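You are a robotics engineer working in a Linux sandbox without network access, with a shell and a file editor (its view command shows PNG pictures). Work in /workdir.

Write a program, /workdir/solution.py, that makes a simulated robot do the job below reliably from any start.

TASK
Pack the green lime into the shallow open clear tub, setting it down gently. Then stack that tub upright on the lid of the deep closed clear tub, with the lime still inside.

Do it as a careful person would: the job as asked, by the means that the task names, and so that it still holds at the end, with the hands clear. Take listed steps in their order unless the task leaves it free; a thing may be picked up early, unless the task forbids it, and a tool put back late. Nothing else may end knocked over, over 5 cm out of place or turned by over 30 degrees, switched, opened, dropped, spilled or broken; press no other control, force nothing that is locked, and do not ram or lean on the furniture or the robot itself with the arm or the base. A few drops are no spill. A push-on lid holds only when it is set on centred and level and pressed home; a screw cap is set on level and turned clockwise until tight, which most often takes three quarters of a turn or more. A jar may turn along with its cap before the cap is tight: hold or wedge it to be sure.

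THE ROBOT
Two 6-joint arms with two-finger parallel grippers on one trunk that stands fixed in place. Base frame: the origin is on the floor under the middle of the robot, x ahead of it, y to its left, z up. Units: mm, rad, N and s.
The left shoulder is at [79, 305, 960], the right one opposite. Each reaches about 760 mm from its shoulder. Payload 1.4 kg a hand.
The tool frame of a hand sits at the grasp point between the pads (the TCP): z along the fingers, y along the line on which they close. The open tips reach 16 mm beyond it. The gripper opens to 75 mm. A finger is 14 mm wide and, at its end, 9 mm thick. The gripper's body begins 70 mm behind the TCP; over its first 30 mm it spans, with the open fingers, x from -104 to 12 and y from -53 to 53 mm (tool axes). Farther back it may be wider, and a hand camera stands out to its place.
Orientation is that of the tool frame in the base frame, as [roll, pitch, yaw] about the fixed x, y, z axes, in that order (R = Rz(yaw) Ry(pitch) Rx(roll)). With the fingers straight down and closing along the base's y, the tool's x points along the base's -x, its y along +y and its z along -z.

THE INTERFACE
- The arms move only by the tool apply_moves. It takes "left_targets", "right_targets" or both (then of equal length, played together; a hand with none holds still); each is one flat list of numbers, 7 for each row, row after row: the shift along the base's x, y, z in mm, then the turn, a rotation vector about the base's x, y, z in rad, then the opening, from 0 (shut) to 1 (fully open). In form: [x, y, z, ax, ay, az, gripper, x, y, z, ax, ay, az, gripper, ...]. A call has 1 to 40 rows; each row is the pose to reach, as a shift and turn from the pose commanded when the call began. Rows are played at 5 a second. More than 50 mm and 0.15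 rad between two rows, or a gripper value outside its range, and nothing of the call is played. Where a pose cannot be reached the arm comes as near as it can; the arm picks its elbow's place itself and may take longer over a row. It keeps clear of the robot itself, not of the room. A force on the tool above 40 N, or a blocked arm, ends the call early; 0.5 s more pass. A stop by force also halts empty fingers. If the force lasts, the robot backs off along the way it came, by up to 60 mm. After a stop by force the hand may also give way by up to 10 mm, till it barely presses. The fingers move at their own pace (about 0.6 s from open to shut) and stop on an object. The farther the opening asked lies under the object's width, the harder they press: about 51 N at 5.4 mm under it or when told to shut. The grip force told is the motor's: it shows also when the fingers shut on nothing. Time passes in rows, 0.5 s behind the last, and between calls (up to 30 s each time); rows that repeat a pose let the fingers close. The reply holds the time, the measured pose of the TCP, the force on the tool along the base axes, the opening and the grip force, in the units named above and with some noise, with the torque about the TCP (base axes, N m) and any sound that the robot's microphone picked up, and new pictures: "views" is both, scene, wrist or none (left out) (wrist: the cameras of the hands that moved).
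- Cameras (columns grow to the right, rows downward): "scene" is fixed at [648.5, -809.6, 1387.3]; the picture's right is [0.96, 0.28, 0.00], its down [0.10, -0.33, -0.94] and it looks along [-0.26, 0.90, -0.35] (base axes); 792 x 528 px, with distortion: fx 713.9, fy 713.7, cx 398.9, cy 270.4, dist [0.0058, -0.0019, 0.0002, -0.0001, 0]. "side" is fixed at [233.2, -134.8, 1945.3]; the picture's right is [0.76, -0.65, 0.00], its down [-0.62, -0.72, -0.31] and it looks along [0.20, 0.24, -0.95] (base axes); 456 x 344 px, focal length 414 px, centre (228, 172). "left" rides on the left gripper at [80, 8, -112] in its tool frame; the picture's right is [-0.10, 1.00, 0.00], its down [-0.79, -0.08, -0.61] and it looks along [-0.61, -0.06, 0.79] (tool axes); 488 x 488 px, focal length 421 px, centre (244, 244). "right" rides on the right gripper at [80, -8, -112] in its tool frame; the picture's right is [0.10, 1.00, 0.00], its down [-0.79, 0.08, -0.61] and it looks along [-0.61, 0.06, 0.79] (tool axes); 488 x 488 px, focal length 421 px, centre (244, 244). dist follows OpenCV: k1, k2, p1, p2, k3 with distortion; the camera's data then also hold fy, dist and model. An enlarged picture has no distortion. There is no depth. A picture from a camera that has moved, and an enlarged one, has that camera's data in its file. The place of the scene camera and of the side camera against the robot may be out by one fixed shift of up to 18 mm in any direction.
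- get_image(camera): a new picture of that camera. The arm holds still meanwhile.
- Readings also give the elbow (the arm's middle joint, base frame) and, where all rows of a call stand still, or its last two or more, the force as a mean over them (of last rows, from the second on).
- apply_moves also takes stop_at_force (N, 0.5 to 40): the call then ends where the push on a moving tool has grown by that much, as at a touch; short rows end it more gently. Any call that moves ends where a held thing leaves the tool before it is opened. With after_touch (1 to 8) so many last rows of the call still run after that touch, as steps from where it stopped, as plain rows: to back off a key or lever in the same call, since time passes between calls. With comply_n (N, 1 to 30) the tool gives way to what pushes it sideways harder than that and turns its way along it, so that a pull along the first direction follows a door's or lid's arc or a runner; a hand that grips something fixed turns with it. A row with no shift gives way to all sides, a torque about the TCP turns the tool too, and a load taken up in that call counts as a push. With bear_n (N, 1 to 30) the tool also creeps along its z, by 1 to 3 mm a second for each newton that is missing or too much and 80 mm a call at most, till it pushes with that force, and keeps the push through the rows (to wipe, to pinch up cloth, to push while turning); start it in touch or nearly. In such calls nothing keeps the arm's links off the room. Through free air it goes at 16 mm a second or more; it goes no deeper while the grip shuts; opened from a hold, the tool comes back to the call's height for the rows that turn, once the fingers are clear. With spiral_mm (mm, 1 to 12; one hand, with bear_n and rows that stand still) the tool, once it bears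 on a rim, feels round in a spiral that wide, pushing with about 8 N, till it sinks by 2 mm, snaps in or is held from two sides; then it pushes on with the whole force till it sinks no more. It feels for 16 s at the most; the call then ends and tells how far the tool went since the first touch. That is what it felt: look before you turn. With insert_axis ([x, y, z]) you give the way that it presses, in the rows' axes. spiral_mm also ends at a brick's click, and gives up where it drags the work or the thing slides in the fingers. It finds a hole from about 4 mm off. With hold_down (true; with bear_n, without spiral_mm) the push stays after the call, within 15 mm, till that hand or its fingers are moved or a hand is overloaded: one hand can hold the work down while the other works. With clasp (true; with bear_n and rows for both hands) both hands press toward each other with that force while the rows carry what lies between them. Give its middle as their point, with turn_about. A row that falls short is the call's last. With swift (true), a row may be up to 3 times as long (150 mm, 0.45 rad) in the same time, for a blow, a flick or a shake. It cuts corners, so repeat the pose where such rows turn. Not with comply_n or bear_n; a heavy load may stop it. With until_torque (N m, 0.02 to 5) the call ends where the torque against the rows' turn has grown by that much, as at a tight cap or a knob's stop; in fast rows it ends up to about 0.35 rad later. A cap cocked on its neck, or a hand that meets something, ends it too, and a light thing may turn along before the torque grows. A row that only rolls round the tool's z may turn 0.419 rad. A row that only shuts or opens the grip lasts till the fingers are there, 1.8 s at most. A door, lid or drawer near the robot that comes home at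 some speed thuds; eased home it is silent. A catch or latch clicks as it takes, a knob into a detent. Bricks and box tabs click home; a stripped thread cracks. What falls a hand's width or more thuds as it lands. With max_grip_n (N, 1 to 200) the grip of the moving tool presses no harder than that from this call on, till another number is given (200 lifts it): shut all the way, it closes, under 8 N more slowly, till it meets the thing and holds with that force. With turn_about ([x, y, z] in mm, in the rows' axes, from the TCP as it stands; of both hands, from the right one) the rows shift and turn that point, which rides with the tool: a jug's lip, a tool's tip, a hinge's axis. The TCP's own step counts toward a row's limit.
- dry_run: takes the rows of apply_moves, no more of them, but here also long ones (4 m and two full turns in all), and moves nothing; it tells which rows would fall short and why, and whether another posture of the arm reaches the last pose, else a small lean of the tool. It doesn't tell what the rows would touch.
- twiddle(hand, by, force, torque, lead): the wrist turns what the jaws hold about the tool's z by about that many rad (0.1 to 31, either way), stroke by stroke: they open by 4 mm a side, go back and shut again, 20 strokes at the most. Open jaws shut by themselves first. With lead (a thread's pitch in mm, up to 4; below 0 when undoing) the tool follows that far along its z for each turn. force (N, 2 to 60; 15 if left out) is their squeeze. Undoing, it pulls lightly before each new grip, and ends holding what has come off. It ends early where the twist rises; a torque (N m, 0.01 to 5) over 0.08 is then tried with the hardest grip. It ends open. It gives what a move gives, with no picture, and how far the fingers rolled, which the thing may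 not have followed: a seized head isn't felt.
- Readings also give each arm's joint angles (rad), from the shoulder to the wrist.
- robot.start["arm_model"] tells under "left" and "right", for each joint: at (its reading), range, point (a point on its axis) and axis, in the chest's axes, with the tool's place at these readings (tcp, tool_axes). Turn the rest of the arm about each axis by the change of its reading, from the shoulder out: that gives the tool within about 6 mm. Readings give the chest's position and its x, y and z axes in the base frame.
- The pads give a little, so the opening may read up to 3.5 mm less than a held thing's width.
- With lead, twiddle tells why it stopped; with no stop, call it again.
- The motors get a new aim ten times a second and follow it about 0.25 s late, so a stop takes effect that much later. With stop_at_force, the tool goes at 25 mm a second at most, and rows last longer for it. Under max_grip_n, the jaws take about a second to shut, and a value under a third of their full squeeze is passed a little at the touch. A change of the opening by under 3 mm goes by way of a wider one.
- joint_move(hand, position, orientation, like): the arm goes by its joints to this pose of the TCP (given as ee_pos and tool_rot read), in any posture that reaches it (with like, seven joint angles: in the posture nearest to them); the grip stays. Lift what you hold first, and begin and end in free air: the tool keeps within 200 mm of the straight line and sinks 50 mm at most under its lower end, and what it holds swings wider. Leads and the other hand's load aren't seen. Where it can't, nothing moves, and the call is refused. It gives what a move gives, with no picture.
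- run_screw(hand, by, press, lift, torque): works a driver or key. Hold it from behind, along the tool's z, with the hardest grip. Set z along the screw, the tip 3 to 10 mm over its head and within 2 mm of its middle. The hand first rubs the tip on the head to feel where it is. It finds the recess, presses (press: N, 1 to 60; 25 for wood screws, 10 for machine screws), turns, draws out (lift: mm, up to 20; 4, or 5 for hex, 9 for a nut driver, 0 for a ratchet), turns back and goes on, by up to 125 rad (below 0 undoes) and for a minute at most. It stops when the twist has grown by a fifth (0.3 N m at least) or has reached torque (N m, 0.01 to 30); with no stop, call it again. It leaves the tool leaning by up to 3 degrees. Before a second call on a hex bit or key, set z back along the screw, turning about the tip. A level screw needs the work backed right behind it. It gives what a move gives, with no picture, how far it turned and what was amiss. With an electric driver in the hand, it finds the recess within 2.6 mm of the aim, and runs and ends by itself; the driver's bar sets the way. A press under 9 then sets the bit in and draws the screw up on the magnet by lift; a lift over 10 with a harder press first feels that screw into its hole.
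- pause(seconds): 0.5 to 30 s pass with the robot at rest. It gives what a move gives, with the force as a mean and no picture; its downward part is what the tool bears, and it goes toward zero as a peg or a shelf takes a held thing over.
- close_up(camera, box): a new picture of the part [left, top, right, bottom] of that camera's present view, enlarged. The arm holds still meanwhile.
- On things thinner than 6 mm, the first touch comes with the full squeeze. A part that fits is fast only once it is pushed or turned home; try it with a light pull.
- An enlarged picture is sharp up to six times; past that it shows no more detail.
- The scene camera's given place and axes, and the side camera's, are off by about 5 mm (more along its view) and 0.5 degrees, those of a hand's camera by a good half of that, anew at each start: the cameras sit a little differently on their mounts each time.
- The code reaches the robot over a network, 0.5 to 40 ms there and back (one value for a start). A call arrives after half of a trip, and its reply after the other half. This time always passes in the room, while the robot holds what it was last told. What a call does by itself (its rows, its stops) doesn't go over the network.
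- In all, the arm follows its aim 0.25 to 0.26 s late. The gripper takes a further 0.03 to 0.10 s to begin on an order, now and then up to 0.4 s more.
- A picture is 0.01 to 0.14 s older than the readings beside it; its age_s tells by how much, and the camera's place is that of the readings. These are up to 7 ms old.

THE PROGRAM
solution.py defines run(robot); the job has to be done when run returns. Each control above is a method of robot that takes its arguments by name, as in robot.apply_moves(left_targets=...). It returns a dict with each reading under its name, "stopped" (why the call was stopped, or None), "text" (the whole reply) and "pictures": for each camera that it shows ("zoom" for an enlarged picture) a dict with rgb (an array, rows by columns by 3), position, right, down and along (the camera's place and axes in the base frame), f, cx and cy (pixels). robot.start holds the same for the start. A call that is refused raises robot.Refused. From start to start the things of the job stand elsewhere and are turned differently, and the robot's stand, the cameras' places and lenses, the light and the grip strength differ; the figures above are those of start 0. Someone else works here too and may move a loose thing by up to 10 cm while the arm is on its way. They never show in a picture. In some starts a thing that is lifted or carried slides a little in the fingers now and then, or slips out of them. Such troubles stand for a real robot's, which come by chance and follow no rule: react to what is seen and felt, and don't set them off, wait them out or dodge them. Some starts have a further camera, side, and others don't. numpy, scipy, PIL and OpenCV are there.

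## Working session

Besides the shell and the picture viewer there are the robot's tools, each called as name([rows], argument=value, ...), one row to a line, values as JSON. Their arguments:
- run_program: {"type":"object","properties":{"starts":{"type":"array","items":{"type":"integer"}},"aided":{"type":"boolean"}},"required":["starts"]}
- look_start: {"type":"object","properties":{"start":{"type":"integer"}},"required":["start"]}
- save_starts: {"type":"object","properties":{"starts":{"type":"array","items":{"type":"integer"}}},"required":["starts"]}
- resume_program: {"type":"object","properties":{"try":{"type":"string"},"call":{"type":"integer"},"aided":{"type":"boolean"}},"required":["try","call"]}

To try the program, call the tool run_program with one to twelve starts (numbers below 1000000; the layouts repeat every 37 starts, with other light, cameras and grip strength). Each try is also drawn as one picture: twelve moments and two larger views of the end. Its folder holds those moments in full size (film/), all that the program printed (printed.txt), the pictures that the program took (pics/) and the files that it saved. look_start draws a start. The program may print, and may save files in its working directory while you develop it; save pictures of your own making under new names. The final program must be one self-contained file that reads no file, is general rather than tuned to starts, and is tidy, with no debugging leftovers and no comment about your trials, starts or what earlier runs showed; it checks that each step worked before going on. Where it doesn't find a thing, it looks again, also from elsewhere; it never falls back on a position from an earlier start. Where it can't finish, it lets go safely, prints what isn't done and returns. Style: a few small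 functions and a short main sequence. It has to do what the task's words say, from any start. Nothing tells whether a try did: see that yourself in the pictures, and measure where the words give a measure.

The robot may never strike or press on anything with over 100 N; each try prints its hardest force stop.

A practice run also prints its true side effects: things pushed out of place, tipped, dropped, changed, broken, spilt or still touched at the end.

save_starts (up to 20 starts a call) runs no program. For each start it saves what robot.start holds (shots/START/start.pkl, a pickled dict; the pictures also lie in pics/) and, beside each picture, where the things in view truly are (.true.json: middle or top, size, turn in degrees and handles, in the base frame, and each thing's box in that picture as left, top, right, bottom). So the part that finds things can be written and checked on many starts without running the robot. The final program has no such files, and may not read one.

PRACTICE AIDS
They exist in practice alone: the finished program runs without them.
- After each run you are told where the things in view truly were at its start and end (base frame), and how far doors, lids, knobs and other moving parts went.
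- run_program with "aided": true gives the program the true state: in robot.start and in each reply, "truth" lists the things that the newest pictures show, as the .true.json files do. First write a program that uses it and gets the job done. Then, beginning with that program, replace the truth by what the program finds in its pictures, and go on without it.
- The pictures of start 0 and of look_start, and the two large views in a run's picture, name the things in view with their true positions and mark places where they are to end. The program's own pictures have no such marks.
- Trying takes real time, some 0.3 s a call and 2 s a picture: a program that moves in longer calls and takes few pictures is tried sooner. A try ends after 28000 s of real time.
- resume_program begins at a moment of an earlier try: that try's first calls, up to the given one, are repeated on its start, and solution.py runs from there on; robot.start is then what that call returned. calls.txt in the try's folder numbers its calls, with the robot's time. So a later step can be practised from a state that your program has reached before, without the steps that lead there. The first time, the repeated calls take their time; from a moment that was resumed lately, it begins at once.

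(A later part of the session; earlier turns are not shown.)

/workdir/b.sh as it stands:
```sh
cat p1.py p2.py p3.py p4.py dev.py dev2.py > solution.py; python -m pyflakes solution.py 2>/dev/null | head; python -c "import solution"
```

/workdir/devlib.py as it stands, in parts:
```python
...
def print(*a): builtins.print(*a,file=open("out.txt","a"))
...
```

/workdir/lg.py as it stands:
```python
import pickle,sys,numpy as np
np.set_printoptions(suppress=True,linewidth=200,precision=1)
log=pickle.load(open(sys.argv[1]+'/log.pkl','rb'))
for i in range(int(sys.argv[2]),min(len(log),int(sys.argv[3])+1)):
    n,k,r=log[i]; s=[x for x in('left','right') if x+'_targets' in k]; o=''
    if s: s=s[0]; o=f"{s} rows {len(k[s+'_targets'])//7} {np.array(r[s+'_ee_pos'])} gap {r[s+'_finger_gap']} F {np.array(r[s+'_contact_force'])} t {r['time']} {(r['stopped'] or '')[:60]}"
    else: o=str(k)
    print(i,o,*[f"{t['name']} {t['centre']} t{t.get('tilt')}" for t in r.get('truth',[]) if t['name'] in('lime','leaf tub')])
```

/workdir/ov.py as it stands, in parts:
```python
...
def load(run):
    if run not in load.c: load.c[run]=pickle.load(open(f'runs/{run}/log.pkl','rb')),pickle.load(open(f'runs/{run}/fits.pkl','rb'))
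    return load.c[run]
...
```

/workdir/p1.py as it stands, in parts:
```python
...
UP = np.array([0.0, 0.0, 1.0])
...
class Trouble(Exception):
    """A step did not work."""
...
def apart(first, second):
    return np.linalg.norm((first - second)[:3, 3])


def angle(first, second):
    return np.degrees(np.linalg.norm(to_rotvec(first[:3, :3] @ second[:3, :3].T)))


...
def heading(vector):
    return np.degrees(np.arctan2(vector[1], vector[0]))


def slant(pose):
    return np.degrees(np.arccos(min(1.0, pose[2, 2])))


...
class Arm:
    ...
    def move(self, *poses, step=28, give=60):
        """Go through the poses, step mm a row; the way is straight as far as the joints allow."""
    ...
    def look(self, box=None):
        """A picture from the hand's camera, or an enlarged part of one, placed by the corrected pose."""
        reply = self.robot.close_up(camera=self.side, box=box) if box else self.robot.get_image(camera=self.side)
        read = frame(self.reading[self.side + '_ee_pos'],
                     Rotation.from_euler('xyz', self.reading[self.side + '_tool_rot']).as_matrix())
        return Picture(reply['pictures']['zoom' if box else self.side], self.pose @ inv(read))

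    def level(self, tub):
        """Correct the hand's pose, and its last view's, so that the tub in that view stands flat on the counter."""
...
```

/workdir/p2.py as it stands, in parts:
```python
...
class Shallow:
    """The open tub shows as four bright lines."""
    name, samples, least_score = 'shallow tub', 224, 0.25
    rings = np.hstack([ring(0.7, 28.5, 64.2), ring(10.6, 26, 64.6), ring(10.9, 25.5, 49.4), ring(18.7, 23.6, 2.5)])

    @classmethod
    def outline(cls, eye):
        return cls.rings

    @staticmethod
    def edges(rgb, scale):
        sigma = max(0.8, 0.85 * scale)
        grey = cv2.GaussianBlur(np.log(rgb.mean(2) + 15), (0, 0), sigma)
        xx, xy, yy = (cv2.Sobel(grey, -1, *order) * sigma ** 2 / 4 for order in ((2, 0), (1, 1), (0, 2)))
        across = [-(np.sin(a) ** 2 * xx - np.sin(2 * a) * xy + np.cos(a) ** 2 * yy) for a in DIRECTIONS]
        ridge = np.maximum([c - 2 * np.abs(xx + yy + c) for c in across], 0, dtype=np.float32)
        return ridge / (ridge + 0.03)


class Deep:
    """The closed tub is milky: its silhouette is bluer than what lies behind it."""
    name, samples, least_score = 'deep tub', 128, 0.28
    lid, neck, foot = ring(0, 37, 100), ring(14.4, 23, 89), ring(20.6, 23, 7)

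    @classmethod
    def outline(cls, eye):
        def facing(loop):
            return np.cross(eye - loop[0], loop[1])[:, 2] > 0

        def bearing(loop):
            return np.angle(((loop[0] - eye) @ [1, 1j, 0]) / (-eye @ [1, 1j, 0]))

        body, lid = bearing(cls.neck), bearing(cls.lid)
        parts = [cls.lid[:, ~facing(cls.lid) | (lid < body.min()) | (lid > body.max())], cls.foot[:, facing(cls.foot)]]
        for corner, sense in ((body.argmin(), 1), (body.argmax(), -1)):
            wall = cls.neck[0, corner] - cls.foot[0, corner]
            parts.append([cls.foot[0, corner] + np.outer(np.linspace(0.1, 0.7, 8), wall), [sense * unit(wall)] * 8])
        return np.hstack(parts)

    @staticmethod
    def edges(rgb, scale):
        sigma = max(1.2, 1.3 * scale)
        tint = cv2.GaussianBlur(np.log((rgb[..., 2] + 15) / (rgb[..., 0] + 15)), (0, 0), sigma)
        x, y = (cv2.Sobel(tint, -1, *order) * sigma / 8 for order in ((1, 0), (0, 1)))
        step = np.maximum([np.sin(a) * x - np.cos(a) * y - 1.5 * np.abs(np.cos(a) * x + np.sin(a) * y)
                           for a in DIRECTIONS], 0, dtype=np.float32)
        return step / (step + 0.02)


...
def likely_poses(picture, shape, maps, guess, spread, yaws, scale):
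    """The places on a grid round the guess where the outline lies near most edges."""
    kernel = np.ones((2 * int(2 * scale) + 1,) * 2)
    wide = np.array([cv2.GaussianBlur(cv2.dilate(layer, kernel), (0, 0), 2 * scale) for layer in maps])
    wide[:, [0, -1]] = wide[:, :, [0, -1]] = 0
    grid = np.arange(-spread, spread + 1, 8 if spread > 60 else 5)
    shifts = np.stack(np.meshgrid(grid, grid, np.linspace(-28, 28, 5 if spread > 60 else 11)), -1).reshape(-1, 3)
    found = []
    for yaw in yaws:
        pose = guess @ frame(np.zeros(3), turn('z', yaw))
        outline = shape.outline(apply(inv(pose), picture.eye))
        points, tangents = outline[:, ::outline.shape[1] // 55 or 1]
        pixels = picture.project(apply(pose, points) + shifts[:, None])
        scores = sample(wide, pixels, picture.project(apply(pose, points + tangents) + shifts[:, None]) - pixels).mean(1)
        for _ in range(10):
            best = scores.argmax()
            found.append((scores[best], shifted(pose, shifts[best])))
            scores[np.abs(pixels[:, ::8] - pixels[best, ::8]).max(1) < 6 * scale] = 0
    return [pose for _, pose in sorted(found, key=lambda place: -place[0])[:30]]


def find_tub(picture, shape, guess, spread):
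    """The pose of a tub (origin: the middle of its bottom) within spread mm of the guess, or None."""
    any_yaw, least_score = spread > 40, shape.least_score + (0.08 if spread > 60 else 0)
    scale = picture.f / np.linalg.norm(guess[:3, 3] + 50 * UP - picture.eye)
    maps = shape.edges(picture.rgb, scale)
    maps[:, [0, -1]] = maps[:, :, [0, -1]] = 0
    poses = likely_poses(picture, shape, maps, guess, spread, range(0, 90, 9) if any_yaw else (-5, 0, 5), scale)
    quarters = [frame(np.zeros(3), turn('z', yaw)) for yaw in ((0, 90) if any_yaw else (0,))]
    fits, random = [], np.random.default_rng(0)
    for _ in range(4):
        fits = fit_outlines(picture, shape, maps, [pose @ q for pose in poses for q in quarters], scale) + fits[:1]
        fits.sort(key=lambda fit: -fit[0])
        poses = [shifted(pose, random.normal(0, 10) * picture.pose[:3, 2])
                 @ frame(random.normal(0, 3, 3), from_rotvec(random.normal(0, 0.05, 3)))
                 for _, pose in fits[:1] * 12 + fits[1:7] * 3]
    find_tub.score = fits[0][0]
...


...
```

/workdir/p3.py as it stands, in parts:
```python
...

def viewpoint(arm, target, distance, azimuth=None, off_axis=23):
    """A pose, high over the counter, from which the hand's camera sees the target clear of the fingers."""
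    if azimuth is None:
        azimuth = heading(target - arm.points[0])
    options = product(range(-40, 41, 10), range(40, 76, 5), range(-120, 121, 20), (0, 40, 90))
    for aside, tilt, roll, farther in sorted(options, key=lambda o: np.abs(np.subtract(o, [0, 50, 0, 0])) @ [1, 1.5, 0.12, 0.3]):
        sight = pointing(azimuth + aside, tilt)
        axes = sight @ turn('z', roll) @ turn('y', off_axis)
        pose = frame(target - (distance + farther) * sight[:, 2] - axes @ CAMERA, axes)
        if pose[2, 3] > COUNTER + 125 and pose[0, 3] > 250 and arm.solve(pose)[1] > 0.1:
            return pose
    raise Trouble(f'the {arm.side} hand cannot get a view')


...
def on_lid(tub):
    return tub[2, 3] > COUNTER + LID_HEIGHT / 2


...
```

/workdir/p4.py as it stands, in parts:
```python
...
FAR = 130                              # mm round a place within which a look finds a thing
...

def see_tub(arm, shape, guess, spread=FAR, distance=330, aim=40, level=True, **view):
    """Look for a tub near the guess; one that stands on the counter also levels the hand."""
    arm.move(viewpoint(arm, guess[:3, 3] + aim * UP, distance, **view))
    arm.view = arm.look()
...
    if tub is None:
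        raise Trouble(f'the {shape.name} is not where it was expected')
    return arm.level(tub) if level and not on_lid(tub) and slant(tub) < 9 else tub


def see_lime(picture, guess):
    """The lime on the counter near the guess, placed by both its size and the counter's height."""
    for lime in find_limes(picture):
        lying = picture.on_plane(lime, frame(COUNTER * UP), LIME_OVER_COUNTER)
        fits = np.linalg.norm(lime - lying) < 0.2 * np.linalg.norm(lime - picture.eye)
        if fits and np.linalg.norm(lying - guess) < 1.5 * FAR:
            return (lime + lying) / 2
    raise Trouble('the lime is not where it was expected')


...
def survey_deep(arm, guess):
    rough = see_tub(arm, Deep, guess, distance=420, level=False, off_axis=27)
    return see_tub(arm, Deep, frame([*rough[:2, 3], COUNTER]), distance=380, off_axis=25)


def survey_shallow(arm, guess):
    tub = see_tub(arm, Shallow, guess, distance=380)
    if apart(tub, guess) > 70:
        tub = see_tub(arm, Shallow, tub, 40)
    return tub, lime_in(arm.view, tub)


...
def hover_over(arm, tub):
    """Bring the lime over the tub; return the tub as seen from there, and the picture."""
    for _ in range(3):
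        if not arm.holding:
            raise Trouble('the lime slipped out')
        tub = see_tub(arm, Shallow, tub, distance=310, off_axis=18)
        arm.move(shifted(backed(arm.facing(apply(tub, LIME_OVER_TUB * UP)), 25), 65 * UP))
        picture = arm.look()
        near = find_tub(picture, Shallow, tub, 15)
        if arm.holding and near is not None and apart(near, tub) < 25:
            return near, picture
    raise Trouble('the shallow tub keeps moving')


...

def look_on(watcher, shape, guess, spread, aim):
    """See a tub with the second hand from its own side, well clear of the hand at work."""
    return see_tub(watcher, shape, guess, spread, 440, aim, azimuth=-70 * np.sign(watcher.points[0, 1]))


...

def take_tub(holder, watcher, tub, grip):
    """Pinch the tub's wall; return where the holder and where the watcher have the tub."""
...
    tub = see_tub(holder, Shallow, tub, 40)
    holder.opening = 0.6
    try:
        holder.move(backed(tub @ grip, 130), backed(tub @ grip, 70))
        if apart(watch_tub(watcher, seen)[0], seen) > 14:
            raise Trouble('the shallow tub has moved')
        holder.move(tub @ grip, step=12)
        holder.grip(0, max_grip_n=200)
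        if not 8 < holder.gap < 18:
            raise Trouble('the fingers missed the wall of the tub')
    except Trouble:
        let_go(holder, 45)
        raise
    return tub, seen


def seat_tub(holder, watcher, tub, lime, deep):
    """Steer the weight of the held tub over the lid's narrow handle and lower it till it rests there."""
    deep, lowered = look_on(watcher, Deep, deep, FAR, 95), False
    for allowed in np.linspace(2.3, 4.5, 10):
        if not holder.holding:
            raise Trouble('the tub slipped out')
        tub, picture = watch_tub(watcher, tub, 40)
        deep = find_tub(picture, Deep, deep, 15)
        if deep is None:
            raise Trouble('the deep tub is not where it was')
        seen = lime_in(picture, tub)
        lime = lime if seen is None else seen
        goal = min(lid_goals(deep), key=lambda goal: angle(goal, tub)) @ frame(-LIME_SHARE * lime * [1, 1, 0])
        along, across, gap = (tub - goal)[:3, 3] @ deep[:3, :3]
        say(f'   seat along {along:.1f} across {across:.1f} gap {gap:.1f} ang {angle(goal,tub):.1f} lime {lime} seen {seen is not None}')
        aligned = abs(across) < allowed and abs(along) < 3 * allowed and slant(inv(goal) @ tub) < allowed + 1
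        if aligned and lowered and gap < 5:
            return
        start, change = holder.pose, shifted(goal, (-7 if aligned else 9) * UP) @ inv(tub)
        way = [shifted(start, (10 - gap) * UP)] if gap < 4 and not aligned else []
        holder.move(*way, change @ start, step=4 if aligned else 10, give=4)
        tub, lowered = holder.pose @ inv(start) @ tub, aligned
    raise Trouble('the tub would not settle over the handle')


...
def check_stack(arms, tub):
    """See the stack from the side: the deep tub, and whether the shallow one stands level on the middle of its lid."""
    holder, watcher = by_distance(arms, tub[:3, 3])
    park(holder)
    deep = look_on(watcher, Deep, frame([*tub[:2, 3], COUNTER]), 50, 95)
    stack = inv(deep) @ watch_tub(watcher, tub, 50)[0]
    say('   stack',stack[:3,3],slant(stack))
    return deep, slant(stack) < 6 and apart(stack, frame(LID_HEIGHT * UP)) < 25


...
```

```bash
cd /workdir; python - <<'E'
s=open('p2.py').read()
s=s.replace("name, samples, least_score = 'shallow tub', 224, 0.25","name, samples, least_scores = 'shallow tub', 224, (0.24, 0.28)")
s=s.replace("name, samples, least_score = 'deep tub', 128, 0.28","name, samples, least_scores = 'deep tub', 128, (0.28, 0.35)")
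s=s.replace("""        grey = cv2.GaussianBlur(np.log(rgb.mean(2) + 15), (0, 0), sigma)
""","""        grey = cv2.GaussianBlur(np.log((rgb.mean(2) + 15) / (275 - rgb.mean(2))), (0, 0), sigma)
""").replace("ridge / (ridge + 0.03)","ridge / (ridge + 0.05)")
s=s.replace("any_yaw, least_score = spread > 40, shape.least_score + (0.08 if spread > 60 else 0)","any_yaw, least_score = spread > 40, shape.least_scores[spread > 60]")
s=s.replace("np.linspace(-28, 28, 5 if spread > 60 else 11)","np.linspace(-42, 42, 7) if spread > 60 else np.linspace(-28, 28, 11)")
s=s.replace("""    return fits[0][1] if fits[0][0] > least_score else None
""","""    score, pose = fits[0]
    return (pose if angle(pose, guess) < 90 else pose @ np.diag([-1, -1, 1, 1])) if score > least_score else None
""")
open('p2.py','w').write(s)

s=open('p3.py').read()
s=s.replace('''def viewpoint(arm, target, distance, azimuth=None, off_axis=23):
    """A pose, high over the counter, from which the hand's camera sees the target clear of the fingers."""
    if azimuth is None:
        azimuth = heading(target - arm.points[0])
''','''def viewpoint(arm, target, distance, azimuth=None, off_axis=23, attempt=0):
    """A pose, high over the counter, from which the hand's camera sees the target clear of the fingers."""
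    if azimuth is None:
        azimuth = heading(target - arm.points[0])
    azimuth, distance = azimuth + (0, 30, -30)[attempt] * np.sign(arm.points[0, 1]), distance + 40 * attempt
''')
open('p3.py','w').write(s)

s=open('p4.py').read()
a=s.index("def see_tub("); b=s.index("def see_lime(")
s=s[:a]+'''def see_tub(arm, shape, guess, distance, spread=FAR, aim=40, attempts=3, level=True, **view):
    """Look for a tub near the guess, if need be from other sides; one that stands on the counter also levels the hand."""
    for attempt in range(attempts):
        arm.move(viewpoint(arm, guess[:3, 3] + aim * UP, distance, attempt=attempt, **view))
        arm.view = arm.look()
        tub = find_tub(arm.view, shape, guess, spread)
        if tub is not None:
            return arm.level(tub) if level and not on_lid(tub) and slant(tub) < 10 else tub
    raise Trouble(f'the {shape.name} is not where it was expected')


'''+s[b:]
s=s.replace("see_tub(arm, Deep, guess, distance=420, level=False, off_axis=27)","see_tub(arm, Deep, guess, 420, attempts=2, level=False, off_axis=27)")
s=s.replace("COUNTER]), distance=380, off_axis=25)","COUNTER]), 380, off_axis=25)")
s=s.replace("see_tub(arm, Shallow, guess, distance=380)","see_tub(arm, Shallow, guess, 380, attempts=1)")
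s=s.replace("see_tub(arm, Shallow, tub, 40)\n    return","see_tub(arm, Shallow, tub, 330)\n    return")
s=s.replace("see_tub(arm, Shallow, tub, distance=310, off_axis=18)","see_tub(arm, Shallow, tub, 350, off_axis=19)")
s=s.replace('''def look_on(watcher, shape, guess, spread, aim):''','''def look_on(watcher, shape, guess, spread=FAR):''')
s=s.replace("""    return see_tub(watcher, shape, guess, spread, 440, aim, azimuth=-70 * np.sign(watcher.points[0, 1]))
""","""    aim = 95 if shape is Deep else 40
    return see_tub(watcher, shape, guess, 440, spread, aim, azimuth=-70 * np.sign(watcher.points[0, 1]))
""")
s=s.replace("""    seen = look_on(watcher, Shallow, tub, 40, 40)
    tub = see_tub(holder, Shallow, tub, 40)
""","""    seen, tub = look_on(watcher, Shallow, planned), see_tub(holder, Shallow, planned, 330)
    if apart(tub, planned) > 45 or apart(tub, seen) > 55 or angle(tub, planned) > 15:
        raise Trouble('the shallow tub has moved')
""").replace("def take_tub(holder, watcher, tub, grip):","def take_tub(holder, watcher, planned, grip):")
s=s.replace("look_on(watcher, Deep, deep, FAR, 95)","look_on(watcher, Deep, deep)").replace("COUNTER]), 50, 95)","COUNTER]), 50)")
open('p4.py','w').write(s)
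E
sh b.sh; python - <<'E'
import pickle,glob,numpy as np
for f in sorted(glob.glob('/workdir/runs/0[12]*/log.pkl')):
    if f.split('/')[3]<'018': continue
    log=pickle.load(open(f,'rb')); last={}
    for i,(n,k,r) in enumerate(log):
        if 'left_ee_pos' in r: ee=np.array([r['left_ee_pos'],r['right_ee_pos']])
        for t in r.get('truth',[]):
            c=np.array(t['centre']); nm=t['name']
            if nm in('lime','leaf tub','clear tub'):
                if nm in last and np.linalg.norm(c-last[nm][0])>15 and abs(c[2]-last[nm][0][2])<3 and c[2]<960 and min(np.linalg.norm(ee-c,axis=1).min(),last[nm][1])>110: print(f.split('/')[3],i,nm,last[nm][0],c)
                last[nm]=(c,np.linalg.norm(ee-c,axis=1).min())
E
```

```text
(no output)
```

run_program(starts=[21,25,26,27,28,29,30,31,32,33], aided=true)

```text
start 21: the program ran to its end; ended at 297 s after 89 calls; force stops 0; side effects: none; picture: runs/024_start21/film.png
truly, at the start (base frame, mm): lime middle [517.0, -449.0, 923.0], turned 65.0 degrees; leaf tub middle [602.0, 27.0, 932.0], turned 101.0 degrees; tub lid middle [590.0, 230.0, 1006.0], turned -90.0 degrees; clear tub middle [590.0, 230.0, 950.0], turned -90.0 degrees; chicory leaf middle [553.0, 570.0, 907.0], turned -88.0 degrees; baking drawer middle [627.0, 522.0, 731.0], slid to 0.0 (shut 0.0, open 380.0); chicory leaf middle [633.0, 570.0, 906.0], turned -88.0 degrees; sponge middle [765.0, -520.0, 916.0]
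truly, at the end (base frame, mm): lime middle [589.0, 230.0, 1042.0], turned 95.0 degrees; leaf tub middle [590.0, 227.0, 1047.0], turned 90.0 degrees; tub lid middle [590.0, 230.0, 1006.0], turned -90.0 degrees; clear tub middle [590.0, 230.0, 950.0], turned -90.0 degrees; chicory leaf middle [553.0, 570.0, 907.0], turned -88.0 degrees
truly, parts that move: baking drawer slides from 0 (shut) to 380 (open) mm: 0 at the start, 0 to 0 on the way, 0 at the end; dial turns from 0 (shut) to 355 (open) degrees: 0 at the start, 0 to 0 on the way, 0 at the end; cloth drawer slides from 0 (shut) to 380 (open) mm: 0 at the start, 0 to 0 on the way, 0 at the end
The lime is in the shallow tub, and that stands on the lid.

start 25: the program ran to its end; ended at 206 s after 69 calls; force stops 0; side effects: none; picture: runs/024_start25/film.png
truly, at the start (base frame, mm): lime middle [464.0, -364.0, 923.0], turned -117.0 degrees; leaf tub middle [507.0, -16.0, 932.0], turned 126.0 degrees; tub lid middle [540.0, 280.0, 1006.0], turned -90.0 degrees; clear tub middle [540.0, 280.0, 950.0], turned -90.0 degrees; chicory leaf middle [503.0, 620.0, 907.0], turned -88.0 degrees; low dariole mould middle [674.0, -718.0, 922.0], turned -90.0 degrees; sponge middle [715.0, -470.0, 916.0]; cloth drawer middle [577.0, 38.0, 731.0], slid to 0.0 (shut 0.0, open 380.0); baking drawer middle [577.0, 572.0, 731.0], slid to 0.0 (shut 0.0, open 380.0); steel kitchen scale middle [533.0, -911.0, 910.0], turned -70.0 degrees; chicory leaf middle [583.0, 620.0, 906.0], turned -88.0 degrees
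truly, at the end (base frame, mm): lime middle [545.0, 274.0, 1042.0], turned -113.0 degrees; leaf tub middle [541.0, 274.0, 1047.0], turned 89.0 degrees; tub lid middle [540.0, 280.0, 1006.0], turned -90.0 degrees; clear tub middle [540.0, 280.0, 950.0], turned -90.0 degrees; chicory leaf middle [503.0, 620.0, 907.0], turned -88.0 degrees
truly, parts that move: cloth drawer slides from 0 (shut) to 380 (open) mm: 0 at the start, 0 to 0 on the way, 0 at the end; baking drawer slides from 0 (shut) to 380 (open) mm: 0 at the start, 0 to 0 on the way, 0 at the end; dial turns from 0 (shut) to 355 (open) degrees: 0 at the start, 0 to 0 on the way, 0 at the end
The lime is in the shallow tub, and that stands on the lid.

start 26: the program ran to its end; ended at 283 s after 93 calls; force stops 0; side effects: none; picture: runs/024_start26/film.png
truly, at the start (base frame, mm): lime middle [615.0, -239.0, 923.0], turned -52.0 degrees; leaf tub middle [554.0, -48.0, 932.0], turned -127.0 degrees; tub lid middle [540.0, 230.0, 1006.0], turned -90.0 degrees; clear tub middle [540.0, 230.0, 950.0], turned -90.0 degrees; chicory leaf middle [503.0, 570.0, 907.0], turned -88.0 degrees; baking drawer middle [577.0, 522.0, 731.0], slid to 0.0 (shut 0.0, open 380.0); chicory leaf middle [583.0, 570.0, 906.0], turned -88.0 degrees; hard cheese middle [716.0, -252.0, 918.0], turned -75.0 degrees; cloth drawer middle [577.0, -12.0, 731.0], slid to 0.0 (shut 0.0, open 380.0)
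truly, at the end (base frame, mm): lime middle [540.0, 230.0, 1042.0], turned 4.0 degrees; leaf tub middle [539.0, 225.0, 1047.0], turned -91.0 degrees; tub lid middle [540.0, 230.0, 1006.0], turned -90.0 degrees; clear tub middle [540.0, 230.0, 950.0], turned -90.0 degrees; chicory leaf middle [503.0, 570.0, 907.0], turned -88.0 degrees; chicory leaf middle [583.0, 570.0, 906.0], turned -88.0 degrees
truly, parts that move: baking drawer slides from 0 (shut) to 380 (open) mm: 0 at the start, 0 to 0 on the way, 0 at the end; cloth drawer slides from 0 (shut) to 380 (open) mm: 0 at the start, 0 to 0 on the way, 0 at the end; dial turns from 0 (shut) to 355 (open) degrees: 0 at the start, 0 to 0 on the way, 0 at the end
The lime is in the shallow tub, and that stands on the lid.

start 27: the program ran to its end; ended at 194 s after 65 calls; force stops 0; side effects: none; picture: runs/024_start27/film.png
truly, at the start (base frame, mm): lime middle [517.0, -228.0, 923.0], turned 108.0 degrees; leaf tub middle [554.0, -8.0, 932.0], turned 85.0 degrees; tub lid middle [540.0, 280.0, 1006.0], turned -90.0 degrees; clear tub middle [540.0, 280.0, 950.0], turned -90.0 degrees; cloth drawer middle [577.0, 38.0, 731.0], slid to 0.0 (shut 0.0, open 380.0); baking drawer middle [577.0, 572.0, 731.0], slid to 0.0 (shut 0.0, open 380.0); hard cheese middle [716.0, -202.0, 918.0], turned -75.0 degrees; sponge middle [715.0, -470.0, 916.0]
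truly, at the end (base frame, mm): lime middle [542.0, 280.0, 1042.0], turned 136.0 degrees; leaf tub middle [537.0, 276.0, 1047.0], turned 91.0 degrees; tub lid middle [540.0, 280.0, 1006.0], turned -90.0 degrees; clear tub middle [540.0, 280.0, 950.0], turned -90.0 degrees; chicory leaf middle [503.0, 620.0, 907.0], turned -88.0 degrees
truly, parts that move: cloth drawer slides from 0 (shut) to 380 (open) mm: 0 at the start, 0 to 0 on the way, 0 at the end; baking drawer slides from 0 (shut) to 380 (open) mm: 0 at the start, 0 to 0 on the way, 0 at the end; dial turns from 0 (shut) to 355 (open) degrees: 0 at the start, 0 to 0 on the way, 0 at the end
The lime is in the shallow tub, and that stands on the lid.

start 28: the program ran to its end; ended at 290 s after 95 calls; force stops 0; side effects: none; picture: runs/024_start28/film.png
truly, at the start (base frame, mm): lime middle [470.0, -137.0, 923.0], turned -96.0 degrees; leaf tub middle [465.0, 92.0, 932.0], turned 83.0 degrees; tub lid middle [490.0, 330.0, 1006.0], turned -90.0 degrees; clear tub middle [490.0, 330.0, 950.0], turned -90.0 degrees; chicory leaf middle [453.0, 670.0, 907.0], turned -88.0 degrees; sponge middle [665.0, -420.0, 916.0]; chicory leaf middle [533.0, 670.0, 906.0], turned -88.0 degrees; hard cheese middle [666.0, -152.0, 918.0], turned -75.0 degrees
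truly, at the end (base frame, mm): lime middle [490.0, 333.0, 1042.0], turned -68.0 degrees; leaf tub middle [487.0, 322.0, 1047.0], turned 89.0 degrees; tub lid middle [490.0, 330.0, 1006.0], turned -90.0 degrees; clear tub middle [490.0, 330.0, 950.0], turned -90.0 degrees; sponge middle [665.0, -420.0, 916.0]; chicory leaf middle [453.0, 670.0, 907.0], turned -88.0 degrees
truly, parts that move: dial turns from 0 (shut) to 355 (open) degrees: 0 at the start, 0 to 0 on the way, 0 at the end; cloth drawer slides from 0 (shut) to 380 (open) mm: 0 at the start, 0 to 0 on the way, 0 at the end; baking drawer slides from 0 (shut) to 380 (open) mm: 0 at the start, 0 to 0 on the way, 0 at the end
The lime is in the shallow tub, and that stands on the lid.

start 29: the program ran to its end; ended at 268 s after 90 calls; force stops 0; side effects: none; picture: runs/024_start29/film.png
truly, at the start (base frame, mm): lime middle [660.0, -321.0, 923.0], turned 14.0 degrees; leaf tub middle [559.0, 26.0, 932.0], turned -178.0 degrees; tub lid middle [590.0, 330.0, 1006.0], turned -90.0 degrees; clear tub middle [590.0, 330.0, 950.0], turned -90.0 degrees; cloth drawer middle [627.0, 88.0, 731.0], slid to 0.0 (shut 0.0, open 380.0)
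truly, at the end (base frame, mm): lime middle [588.0, 323.0, 1042.0], turned 45.0 degrees; leaf tub middle [588.0, 322.0, 1047.0], turned -179.0 degrees; tub lid middle [590.0, 330.0, 1006.0], turned -90.0 degrees; clear tub middle [590.0, 330.0, 950.0], turned -90.0 degrees
truly, parts that move: cloth drawer slides from 0 (shut) to 380 (open) mm: 0 at the start, 0 to 0 on the way, 0 at the end; dial turns from 0 (shut) to 355 (open) degrees: 0 at the start, 0 to 0 on the way, 0 at the end; baking drawer slides from 0 (shut) to 380 (open) mm: 0 at the start, 0 to 0 on the way, 0 at the end
The lime is in the shallow tub, and that stands on the lid.

start 30: the program ran to its end; ended at 193 s after 63 calls; force stops 0; side effects: none; picture: runs/024_start30/film.png
truly, at the start (base frame, mm): lime middle [554.0, -249.0, 923.0], turned 29.0 degrees; leaf tub middle [563.0, 2.0, 932.0], turned 14.0 degrees; tub lid middle [590.0, 280.0, 1006.0], turned -90.0 degrees; clear tub middle [590.0, 280.0, 950.0], turned -90.0 degrees; cloth drawer middle [627.0, 38.0, 731.0], slid to 0.0 (shut 0.0, open 380.0); baking drawer middle [627.0, 572.0, 731.0], slid to 0.0 (shut 0.0, open 380.0)
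truly, at the end (base frame, mm): lime middle [588.0, 273.0, 1042.0], turned 37.0 degrees; leaf tub middle [589.0, 282.0, 1047.0], turned 0.0 degrees; tub lid middle [590.0, 280.0, 1006.0], turned -90.0 degrees; clear tub middle [590.0, 280.0, 950.0], turned -90.0 degrees
truly, parts that move: cloth drawer slides from 0 (shut) to 380 (open) mm: 0 at the start, 0 to 0 on the way, 0 at the end; baking drawer slides from 0 (shut) to 380 (open) mm: 0 at the start, 0 to 0 on the way, 0 at the end; dial turns from 0 (shut) to 355 (open) degrees: 0 at the start, 0 to 0 on the way, 0 at the end
The lime is in the shallow tub, and that stands on the lid.

start 31: the program ran to its end; ended at 358 s after 110 calls; force stops 0; side effects: none; picture: runs/024_start31/film.png
truly, at the start (base frame, mm): lime middle [554.0, -366.0, 923.0], turned -21.0 degrees; leaf tub middle [598.0, 9.0, 932.0], turned -124.0 degrees; tub lid middle [590.0, 230.0, 1006.0], turned -90.0 degrees; clear tub middle [590.0, 230.0, 950.0], turned -90.0 degrees; chicory leaf middle [553.0, 570.0, 907.0], turned -88.0 degrees; baking drawer middle [627.0, 522.0, 731.0], slid to 0.0 (shut 0.0, open 380.0); chicory leaf middle [633.0, 570.0, 906.0], turned -88.0 degrees; sponge middle [765.0, -520.0, 916.0]
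truly, at the end (base frame, mm): lime middle [594.0, 230.0, 1042.0], turned 48.0 degrees; leaf tub middle [590.0, 226.0, 1047.0], turned -91.0 degrees; tub lid middle [590.0, 230.0, 1006.0], turned -90.0 degrees; clear tub middle [590.0, 230.0, 950.0], turned -90.0 degrees; chicory leaf middle [553.0, 570.0, 907.0], turned -88.0 degrees
truly, parts that move: baking drawer slides from 0 (shut) to 380 (open) mm: 0 at the start, 0 to 0 on the way, 0 at the end; dial turns from 0 (shut) to 355 (open) degrees: 0 at the start, 0 to 0 on the way, 0 at the end; cloth drawer slides from 0 (shut) to 380 (open) mm: 0 at the start, 0 to 0 on the way, 0 at the end
The lime is in the shallow tub, and that stands on the lid.

start 32: the program ran to its end; ended at 197 s after 67 calls; force stops 0; side effects: none; picture: runs/024_start32/film.png
truly, at the start (base frame, mm): lime middle [568.0, -436.0, 923.0], turned 52.0 degrees; leaf tub middle [531.0, -163.0, 932.0], turned -179.0 degrees; tub lid middle [590.0, 230.0, 1006.0], turned -90.0 degrees; clear tub middle [590.0, 230.0, 950.0], turned -90.0 degrees; chicory leaf middle [553.0, 570.0, 907.0], turned -88.0 degrees; baking drawer middle [627.0, 522.0, 731.0], slid to 0.0 (shut 0.0, open 380.0); chicory leaf middle [633.0, 570.0, 906.0], turned -88.0 degrees
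truly, at the end (base frame, mm): lime middle [593.0, 226.0, 1042.0], turned 78.0 degrees; leaf tub middle [586.0, 222.0, 1047.0], turned 179.0 degrees; tub lid middle [590.0, 230.0, 1006.0], turned -90.0 degrees; clear tub middle [590.0, 230.0, 950.0], turned -90.0 degrees; chicory leaf middle [553.0, 570.0, 907.0], turned -88.0 degrees
truly, parts that move: baking drawer slides from 0 (shut) to 380 (open) mm: 0 at the start, 0 to 0 on the way, 0 at the end; dial turns from 0 (shut) to 355 (open) degrees: 0 at the start, 0 to 0 on the way, 0 at the end; cloth drawer slides from 0 (shut) to 380 (open) mm: 0 at the start, 0 to 0 on the way, 0 at the end
The lime is in the shallow tub, and that stands on the lid.

start 33: the program ran to its end; ended at 208 s after 73 calls; force stops 0; side effects: none; picture: runs/024_start33/film.png
truly, at the start (base frame, mm): lime middle [526.0, -242.0, 923.0], turned 177.0 degrees; leaf tub middle [447.0, -63.0, 932.0], turned 171.0 degrees; tub lid middle [490.0, 230.0, 1006.0], turned -90.0 degrees; clear tub middle [490.0, 230.0, 950.0], turned -90.0 degrees; chicory leaf middle [453.0, 570.0, 907.0], turned -88.0 degrees; chicory leaf middle [533.0, 570.0, 906.0], turned -88.0 degrees; baking drawer middle [527.0, 522.0, 731.0], slid to 0.0 (shut 0.0, open 380.0); hard cheese middle [666.0, -252.0, 918.0], turned -75.0 degrees; chicory leaf middle [493.0, 711.0, 906.0], turned -88.0 degrees; tin drawer middle [527.0, 522.0, 559.0], slid to 0.0 (shut 0.0, open 380.0)
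truly, at the end (base frame, mm): lime middle [488.0, 225.0, 1042.0], turned -148.0 degrees; leaf tub middle [487.0, 221.0, 1047.0], turned 180.0 degrees; tub lid middle [490.0, 230.0, 1006.0], turned -90.0 degrees; clear tub middle [490.0, 230.0, 950.0], turned -90.0 degrees; chicory leaf middle [453.0, 570.0, 907.0], turned -88.0 degrees; chicory leaf middle [533.0, 570.0, 906.0], turned -88.0 degrees; hard cheese middle [666.0, -252.0, 918.0], turned -75.0 degrees
truly, parts that move: baking drawer slides from 0 (shut) to 380 (open) mm: 0 at the start, 0 to 0 on the way, 0 at the end; tin drawer slides from 0 (shut) to 380 (open) mm: 0 at the start, 0 to 0 on the way, 0 at the end; dial turns from 0 (shut) to 355 (open) degrees: 0 at the start, 0 to 0 on the way, 0 at the end; cloth drawer slides from 0 (shut) to 380 (open) mm: 0 at the start, 0 to 0 on the way, 0 at the end
The lime is in the shallow tub, and that stands on the lid.
```

```bash
cd /workdir; cat > sm.sh <<'E'
for d in runs/$1_*; do echo "${d##*_}: $(grep -c seat $d/out.txt) seats; $(grep -c plan $d/out.txt) plans; $(grep 'put lag' $d/out.txt | tr -d '\n'); $(grep stack $d/out.txt | cut -c1-36 | tr -d '\n') $(grep END $d/out.txt)"; grep "TROUBLE\|#\|NONE" $d/out.txt | cut -c1-140 | head -8; done
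cat runs/$1_*/out.txt | awk '$2=="shal"||$2=="deep"{ if($4!="NONE"){k=$2" "$4; if(!(k in m)||$3<m[k])m[k]=$3}} END{for(k in m)printf "%s min %s; ",k,m[k]; print ""}'
E
sh sm.sh 024
```

```text
start21: 3 seats; 2 plans;    put lag -0.8;    stack [  0.    1.5 111.4] 2.41484 END 89 296.8
TROUBLE 22 the shallow tub has moved
start25: 5 seats; 1 plans;    put lag -0.8;    stack [  2.1   1.3 111.3] 1.54488 END 69 206.3
start26: 3 seats; 2 plans;    put lag -10.2;    stack [ -2.9  -0.4 112.5] 1.31105 END 93 282.8
start27: 3 seats; 1 plans;    put lag 0.1;    stack [ -2.3   1.  113.1] 1.61264 END 65 193.7
start28: 3 seats; 2 plans;    put lag 2.0;    stack [ -6.    1.  112.4] 1.62747 END 95 290.3
start29: 3 seats; 1 plans;    put lag 25.9   put lag -2.7;    stack [  5.1   0.  112.2] 2.04044 END 90 268.4
TROUBLE 25 something is under the lime
start30: 2 seats; 1 plans;    put lag 3.9;    stack [  5.5  -1.5 111. ] 2.00900 END 63 193.3
start31: 6 seats; 2 plans;    put lag -3.9;    stack [  0.   -0.  110.6] 1.65104 END 110 358.0
TROUBLE 59 no hand can take the shallow tub from where it is
   # 105  ["right hand out of reach, approached as far as the arm can: row 38 (row 38: the arm can't take that pose from this posture; short
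start32: 3 seats; 1 plans;    put lag 0.4;    stack [  5.5  -1.7 111.2] 2.06323 END 67 196.6
  4 shal 0.16 NONE sp130 
start33: 6 seats; 1 plans;    put lag -3.7;    stack [  3.8   0.3 108.5] 2.04466 END 73 207.5
shal sp50 min 0.59; deep sp50 min 0.42; shal sp15 min 0.34; deep sp15 min 0.44; deep sp130 min 0.37; shal sp130 min 0.34; shal sp30 min 0.40; shal sp40 min 0.51; 
```

```bash
cd /workdir; python lg.py runs/024_start29 19 31 | cut -c1-200; python lg.py runs/024_start26 20 26 | cut -c1-200; sed -n 1,14p runs/024_start21/out.txt | cut -c1-130; grep -B6 -A8 "no hand" runs/024_start31/out.txt | cut -c1-130; grep '#' runs/024_start31/out.txt;  python lg.py runs/024_start31 104 106 | cut -c1-120
```

```text
19 right rows 11 [560.8  11.2 932.1] gap 44.8 F [-12.6  -7.7  -0.8] t 49.9  lime [557.0, 21.0, 928.0] t4 leaf tub [559.0, 26.0, 932.0] t0
20 right rows 10 [557.8  10.7 996.1] gap 44.8 F [6.2 3.1 0.3] t 52.5  lime [553.0, 20.0, 990.0] t1 leaf tub [559.0, 26.0, 932.0] t0
21 right rows 26 [ 659.4 -328.2 1034.9] gap 44.8 F [ 3.6 -0.2  3. ] t 58.3  lime [659.0, -326.0, 1034.0] t7 leaf tub [560.0, 24.0, 932.0] t0
22 right rows 10 [ 660.8 -323.4  929.9] gap 44.4 F [-4.  -0.2 -1. ] t 60.9  lime [660.0, -324.0, 923.0] t2 leaf tub [560.0, 24.0, 932.0] t0
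23 right rows 6 [ 663.7 -323.5  929.1] gap 44.4 F [ 5.8 -1.2  3.2] t 62.6  lime [664.0, -324.0, 923.0] t0 leaf tub [560.0, 24.0, 932.0] t0
24 right rows 8 [ 663.4 -323.4  927.5] gap 74.9 F [-0.6 -0.2 -0.1] t 64.7  lime [665.0, -324.0, 923.0] t0 leaf tub [560.0, 24.0, 932.0] t0
25 right rows 14 [ 574.6 -321.  1017.6] gap 74.9 F [3.1 0.3 1.1] t 68.1  lime [665.0, -324.0, 923.0] t0 leaf tub [560.0, 24.0, 932.0] t0
26 right rows 17 [ 300.  -330.7 1117.8] gap 74.9 F [ 0.2  1.1 -2.8] t 72.0  lime [665.0, -324.0, 923.0] t0 leaf tub [560.0, 24.0, 932.0] t0
27 right rows 12 [ 428.   -87.6 1103.1] gap 74.9 F [-2.4 -1.4 -1.2] t 75.1  lime [665.0, -324.0, 923.0] t0 leaf tub [560.0, 24.0, 932.0] t0
28 {'camera': 'right'} lime [665.0, -324.0, 923.0] t0 leaf tub [560.0, 24.0, 932.0] t0
29 right rows 16 [ 352.5 -266.7 1109.8] gap 74.9 F [2.6 1.3 3.6] t 81.5  lime [665.0, -324.0, 923.0] t0 leaf tub [560.0, 24.0, 932.0] t0
30 {'camera': 'right'} lime [665.0, -324.0, 923.0] t0 leaf tub [560.0, 24.0, 932.0] t0
31 right rows 26 [ 571.1 -330.  1023.8] gap 74.9 F [ 5.7 -0.9  2.9] t 87.6  lime [665.0, -324.0, 923.0] t0 leaf tub [560.0, 24.0, 932.0] t0
20 right rows 8 [560.5 -37.8 940.2] gap 63.4 F [ 2.   0.3 -0.5] t 47.0  lime [557.0, -44.0, 927.0] t0 leaf tub [554.0, -48.0, 932.0] t0
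21 right rows 13 [ 504.3  -70.3 1052. ] gap 63.4 F [ 0.2  0.2 -1. ] t 50.1  lime [557.0, -44.0, 927.0] t0 leaf tub [554.0, -48.0, 932.0] t0
22 right rows 20 [ 298.1 -332.3 1130. ] gap 75.3 F [1.7 1.5 2.2] t 54.7  lime [557.0, -44.0, 927.0] t0 leaf tub [554.0, -48.0, 932.0] t0
23 right rows 14 [ 396.6 -120.2 1124.1] gap 75.3 F [-2.7 -2.4 -3.9] t 58.1  lime [557.0, -44.0, 927.0] t0 leaf tub [554.0, -48.0, 932.0] t0
24 {'camera': 'right'} lime [557.0, -44.0, 927.0] t0 leaf tub [554.0, -48.0, 932.0] t0
25 right rows 14 [ 297.9 -331.8 1132.4] gap 75.3 F [2.  1.2 2.8] t 64.2  lime [557.0, -44.0, 927.0] t0 leaf tub [554.0, -48.0, 932.0] t0
26 left rows 20 [ 332.7  308.7 1128.8] gap 74.7 F [ 0.8 -0.7  2.3] t 68.8  lime [557.0, -44.0, 927.0] t0 leaf tub [554.0, -48.0, 932.0] t0
  4 shal 0.73  sp130 true [602.0, 27.0, 932.0] y101.0 t0 err [-4.6 25.1  3.4] slant 1.1
  6 shal 0.74  sp130 true [602.0, 27.0, 932.0] y101.0 t0 err [-1.  13.4  2.4] slant 0.5
round [600.3  41.3 900. ] 4.90455619685548e-06 None
  11 deep 0.38  sp130 true [590.0, 230.0, 950.0] y-90.0 t0 err [ 8.6  8.6 13.8] slant 3.8
  13 deep 0.46  sp130 true [590.0, 230.0, 950.0] y-90.0 t0 err [ 4.  -1.   9.8] slant 4.1
   plan right [ 28.6 -75.4  40.9] [570.2 -40.5 900. ] (0, 0)
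  16 shal 0.34  sp130 true [602.0, 27.0, 932.0] y101.0 t0 err [16.3 -8.2 33.5] slant 6.6
  18 shal 0.83  sp130 true [602.0, 27.0, 932.0] y101.0 t0 err [-2.5 14.6  0.3] slant 0.2
  20 shal 0.41  sp30 true [572.0, -50.0, 932.0] y100.0 t0 err [ 6.9 11.1  1.4] slant 0.5
TROUBLE 22 the shallow tub has moved
  26 shal 0.51  sp130 true [572.0, -50.0, 932.0] y100.0 t0 err [-0.4 14.9  0.1] slant 0.0
  28 shal 0.80  sp130 true [572.0, -50.0, 932.0] y100.0 t0 err [ 1.6 14.   2.2] slant 0.6
round [572.5 -37.  900. ] 9.468807791963592e-06 None
  39 shal 0.59  sp130 true [572.0, -50.0, 932.0] y100.0 t0 err [ 2.1 15.9  4.4] slant 0.7
  43 shal 0.43  sp30 true [594.0, 10.0, 962.0] y-124.0 t1 err [-2.4 -3.3 -0.9] slant 0.8
   held off 1.3 ang 0.3
  54 shal 0.77  sp130 true [575.0, -43.0, 932.0] y-91.0 t0 err [ 2.3  7.3 -0.3] slant 0.5
round [576.2 -36.7 900. ] 5.663293681020318e-06 [ 4. -3. 27.]
  57 deep 0.49  sp130 true [590.0, 230.0, 950.0] y-90.0 t0 err [-11.3   6.3 -12.5] slant 7.2
  59 deep 0.42  sp130 true [590.0, 230.0, 950.0] y-90.0 t0 err [-0.3  9.6 -9.2] slant 9.5
TROUBLE 59 no hand can take the shallow tub from where it is
  62 shal 0.77  sp130 true [575.0, -43.0, 932.0] y-91.0 t0 err [1.3 5.6 1.1] slant 0.1
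round [576.4 -37.2 900. ] 2.4148365394514667e-06 [ 5. -4. 27.]
  65 deep 0.52  sp130 true [590.0, 230.0, 950.0] y-90.0 t0 err [11.6 14.5  1.9] slant 1.7
  67 deep 0.51  sp130 true [590.0, 230.0, 950.0] y-90.0 t0 err [13.1 11.9 -2.5] slant 1.6
   plan left [28.2 77.8 40.9] [ 601.7  237.8 1015. ] (-30, 0)
  70 shal 0.69  sp130 true [575.0, -43.0, 932.0] y-91.0 t0 err [ -0.8  -7.9 -13.4] slant 2.6
  72 shal 0.59  sp130 true [575.0, -43.0, 932.0] y-91.0 t0 err [18.  12.5  1. ] slant 1.2
  74 shal 0.76  sp30 true [575.0, -43.0, 932.0] y-91.0 t0 err [-0.5  2.4  0.6] slant 0.1
   # 105  ["right hand out of reach, approached as far as the arm can: row 38 (row 38: the arm can't take that pose from this posture; short by 4.0 mm and 0.017 r"]
104 left rows 22 [ 303.9  328.9 1107.8] gap 75.3 F [2.2 0.  2.7] t 334.7  lime [594.0, 230.0, 1042.0] t2 leaf tub [590.0
105 right rows 40 [ 477.4   30.9 1182.4] gap 74.6 F [-2.1 -2.3 -0.4] t 343.1  lime [594.0, 230.0, 1042.0] t2 leaf tub [5
106 right rows 1 [ 477.4   30.9 1182.5] gap 74.6 F [-0.3 -1.9  0. ] t 343.9  lime [594.0, 230.0, 1042.0] t2 leaf tub [59
```

```bash
cd /workdir; cat > pl.py <<'E'
# lime release details
import pickle,glob,sys,numpy as np
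from scipy.spatial.transform import Rotation as R
for f in sorted(glob.glob(f'runs/{sys.argv[1]}/log.pkl')):
    log=pickle.load(open(f,'rb')); T={}; prev=None; hist=[]
    for i,(n,k,r) in enumerate(log):
        for t in r.get('truth',[]): T[t['name']]=t
        if 'right_targets' in k:
            a=np.array(k['right_targets']).reshape(-1,7)
            st=(np.array(T['lime']['centre']) if 'lime' in T else None,np.array(T['leaf tub']['centre']) if 'leaf tub' in T else None,r)
            if len(hist)>2 and a[-1,6]>0 and hist[-1][3]==0 and hist[-1][2]['right_finger_gap']>38 and np.linalg.norm(st[0]-st[1])<60:
                p=hist[-1]; z=R.from_euler('xyz',r['right_tool_rot']).as_matrix()[:,2]
                print(f.split('/')[1],i,'lime-tub',p[0]-p[1],'tub moved',p[1]-hist[-3][1],'F',p[2]['right_contact_force'],'gap',p[2]['right_finger_gap'],'tilt',round(np.degrees(np.arccos(-z[2]))))
            hist.append((*st,a[-1,6]))
E
python pl.py '02[34]*'
```

```text
023_start14 22 lime-tub [ 2.  2. -5.] tub moved [0. 0. 0.] F [2.2, 0.4, 3.8] gap 45.0 tilt 31
023_start16 22 lime-tub [ 4.  4. -5.] tub moved [0. 0. 0.] F [2.2, 2.1, 4.6] gap 49.1 tilt 30
023_start17 22 lime-tub [ 3.  7. -4.] tub moved [0. 0. 0.] F [2.7, 1.0, 5.5] gap 54.7 tilt 31
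023_start18 20 lime-tub [ 7.  3. -4.] tub moved [0. 0. 0.] F [3.3, 0.7, 3.2] gap 51.2 tilt 31
023_start19 22 lime-tub [ 2.  4. -5.] tub moved [0. 0. 0.] F [4.3, 1.5, 4.2] gap 51.8 tilt 34
023_start20 20 lime-tub [14.  6. -5.] tub moved [0. 0. 0.] F [5.8, 2.6, 2.9] gap 55.1 tilt 31
023_start21 110 lime-tub [ 1.  1. -3.] tub moved [0. 0. 0.] F [-0.1, -0.2, 1.9] gap 51.4 tilt 46
023_start22 22 lime-tub [11.  8. -5.] tub moved [0. 0. 0.] F [1.5, 1.8, 3.2] gap 48.5 tilt 35
023_start23 20 lime-tub [-1. -9. -2.] tub moved [0. 0. 0.] F [4.2, 2.4, 0.2] gap 45.0 tilt 29
023_start24 20 lime-tub [ 3.  1. -5.] tub moved [0. 0. 0.] F [5.7, 4.0, 2.3] gap 54.6 tilt 33
024_start21 44 lime-tub [ 1.  1. -4.] tub moved [0. 0. 0.] F [-2.5, -2.0, 1.5] gap 51.8 tilt 32
024_start25 20 lime-tub [ 3.  2. -5.] tub moved [0. 0. 0.] F [7.6, 5.0, 3.1] gap 53.2 tilt 31
024_start26 20 lime-tub [ 4.  3. -5.] tub moved [0. 0. 0.] F [7.6, 4.6, 0.9] gap 51.5 tilt 33
024_start27 20 lime-tub [ 5.  3. -5.] tub moved [0. 0. 0.] F [-2.1, -0.5, 2.0] gap 54.8 tilt 32
024_start28 22 lime-tub [ 3. 11. -5.] tub moved [0. 0. 0.] F [6.2, 6.0, 3.1] gap 51.3 tilt 33
024_start29 44 lime-tub [ 0.  1. -5.] tub moved [0. 0. 0.] F [1.5, 0.4, 2.1] gap 44.9 tilt 36
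024_start30 20 lime-tub [ 2. -7.  1.] tub moved [0. 0. 0.] F [3.6, 1.7, 0.6] gap 45.8 tilt 33
024_start31 20 lime-tub [ 7.  3. -4.] tub moved [0. 0. 0.] F [3.4, 1.8, 3.4] gap 44.9 tilt 41
024_start32 22 lime-tub [ 7.  5. -5.] tub moved [0. 0. 0.] F [5.3, 1.4, 2.3] gap 51.5 tilt 29
024_start33 22 lime-tub [ 1.  3. -5.] tub moved [0. 0. 0.] F [3.0, 1.1, 4.3] gap 44.7 tilt 35
```

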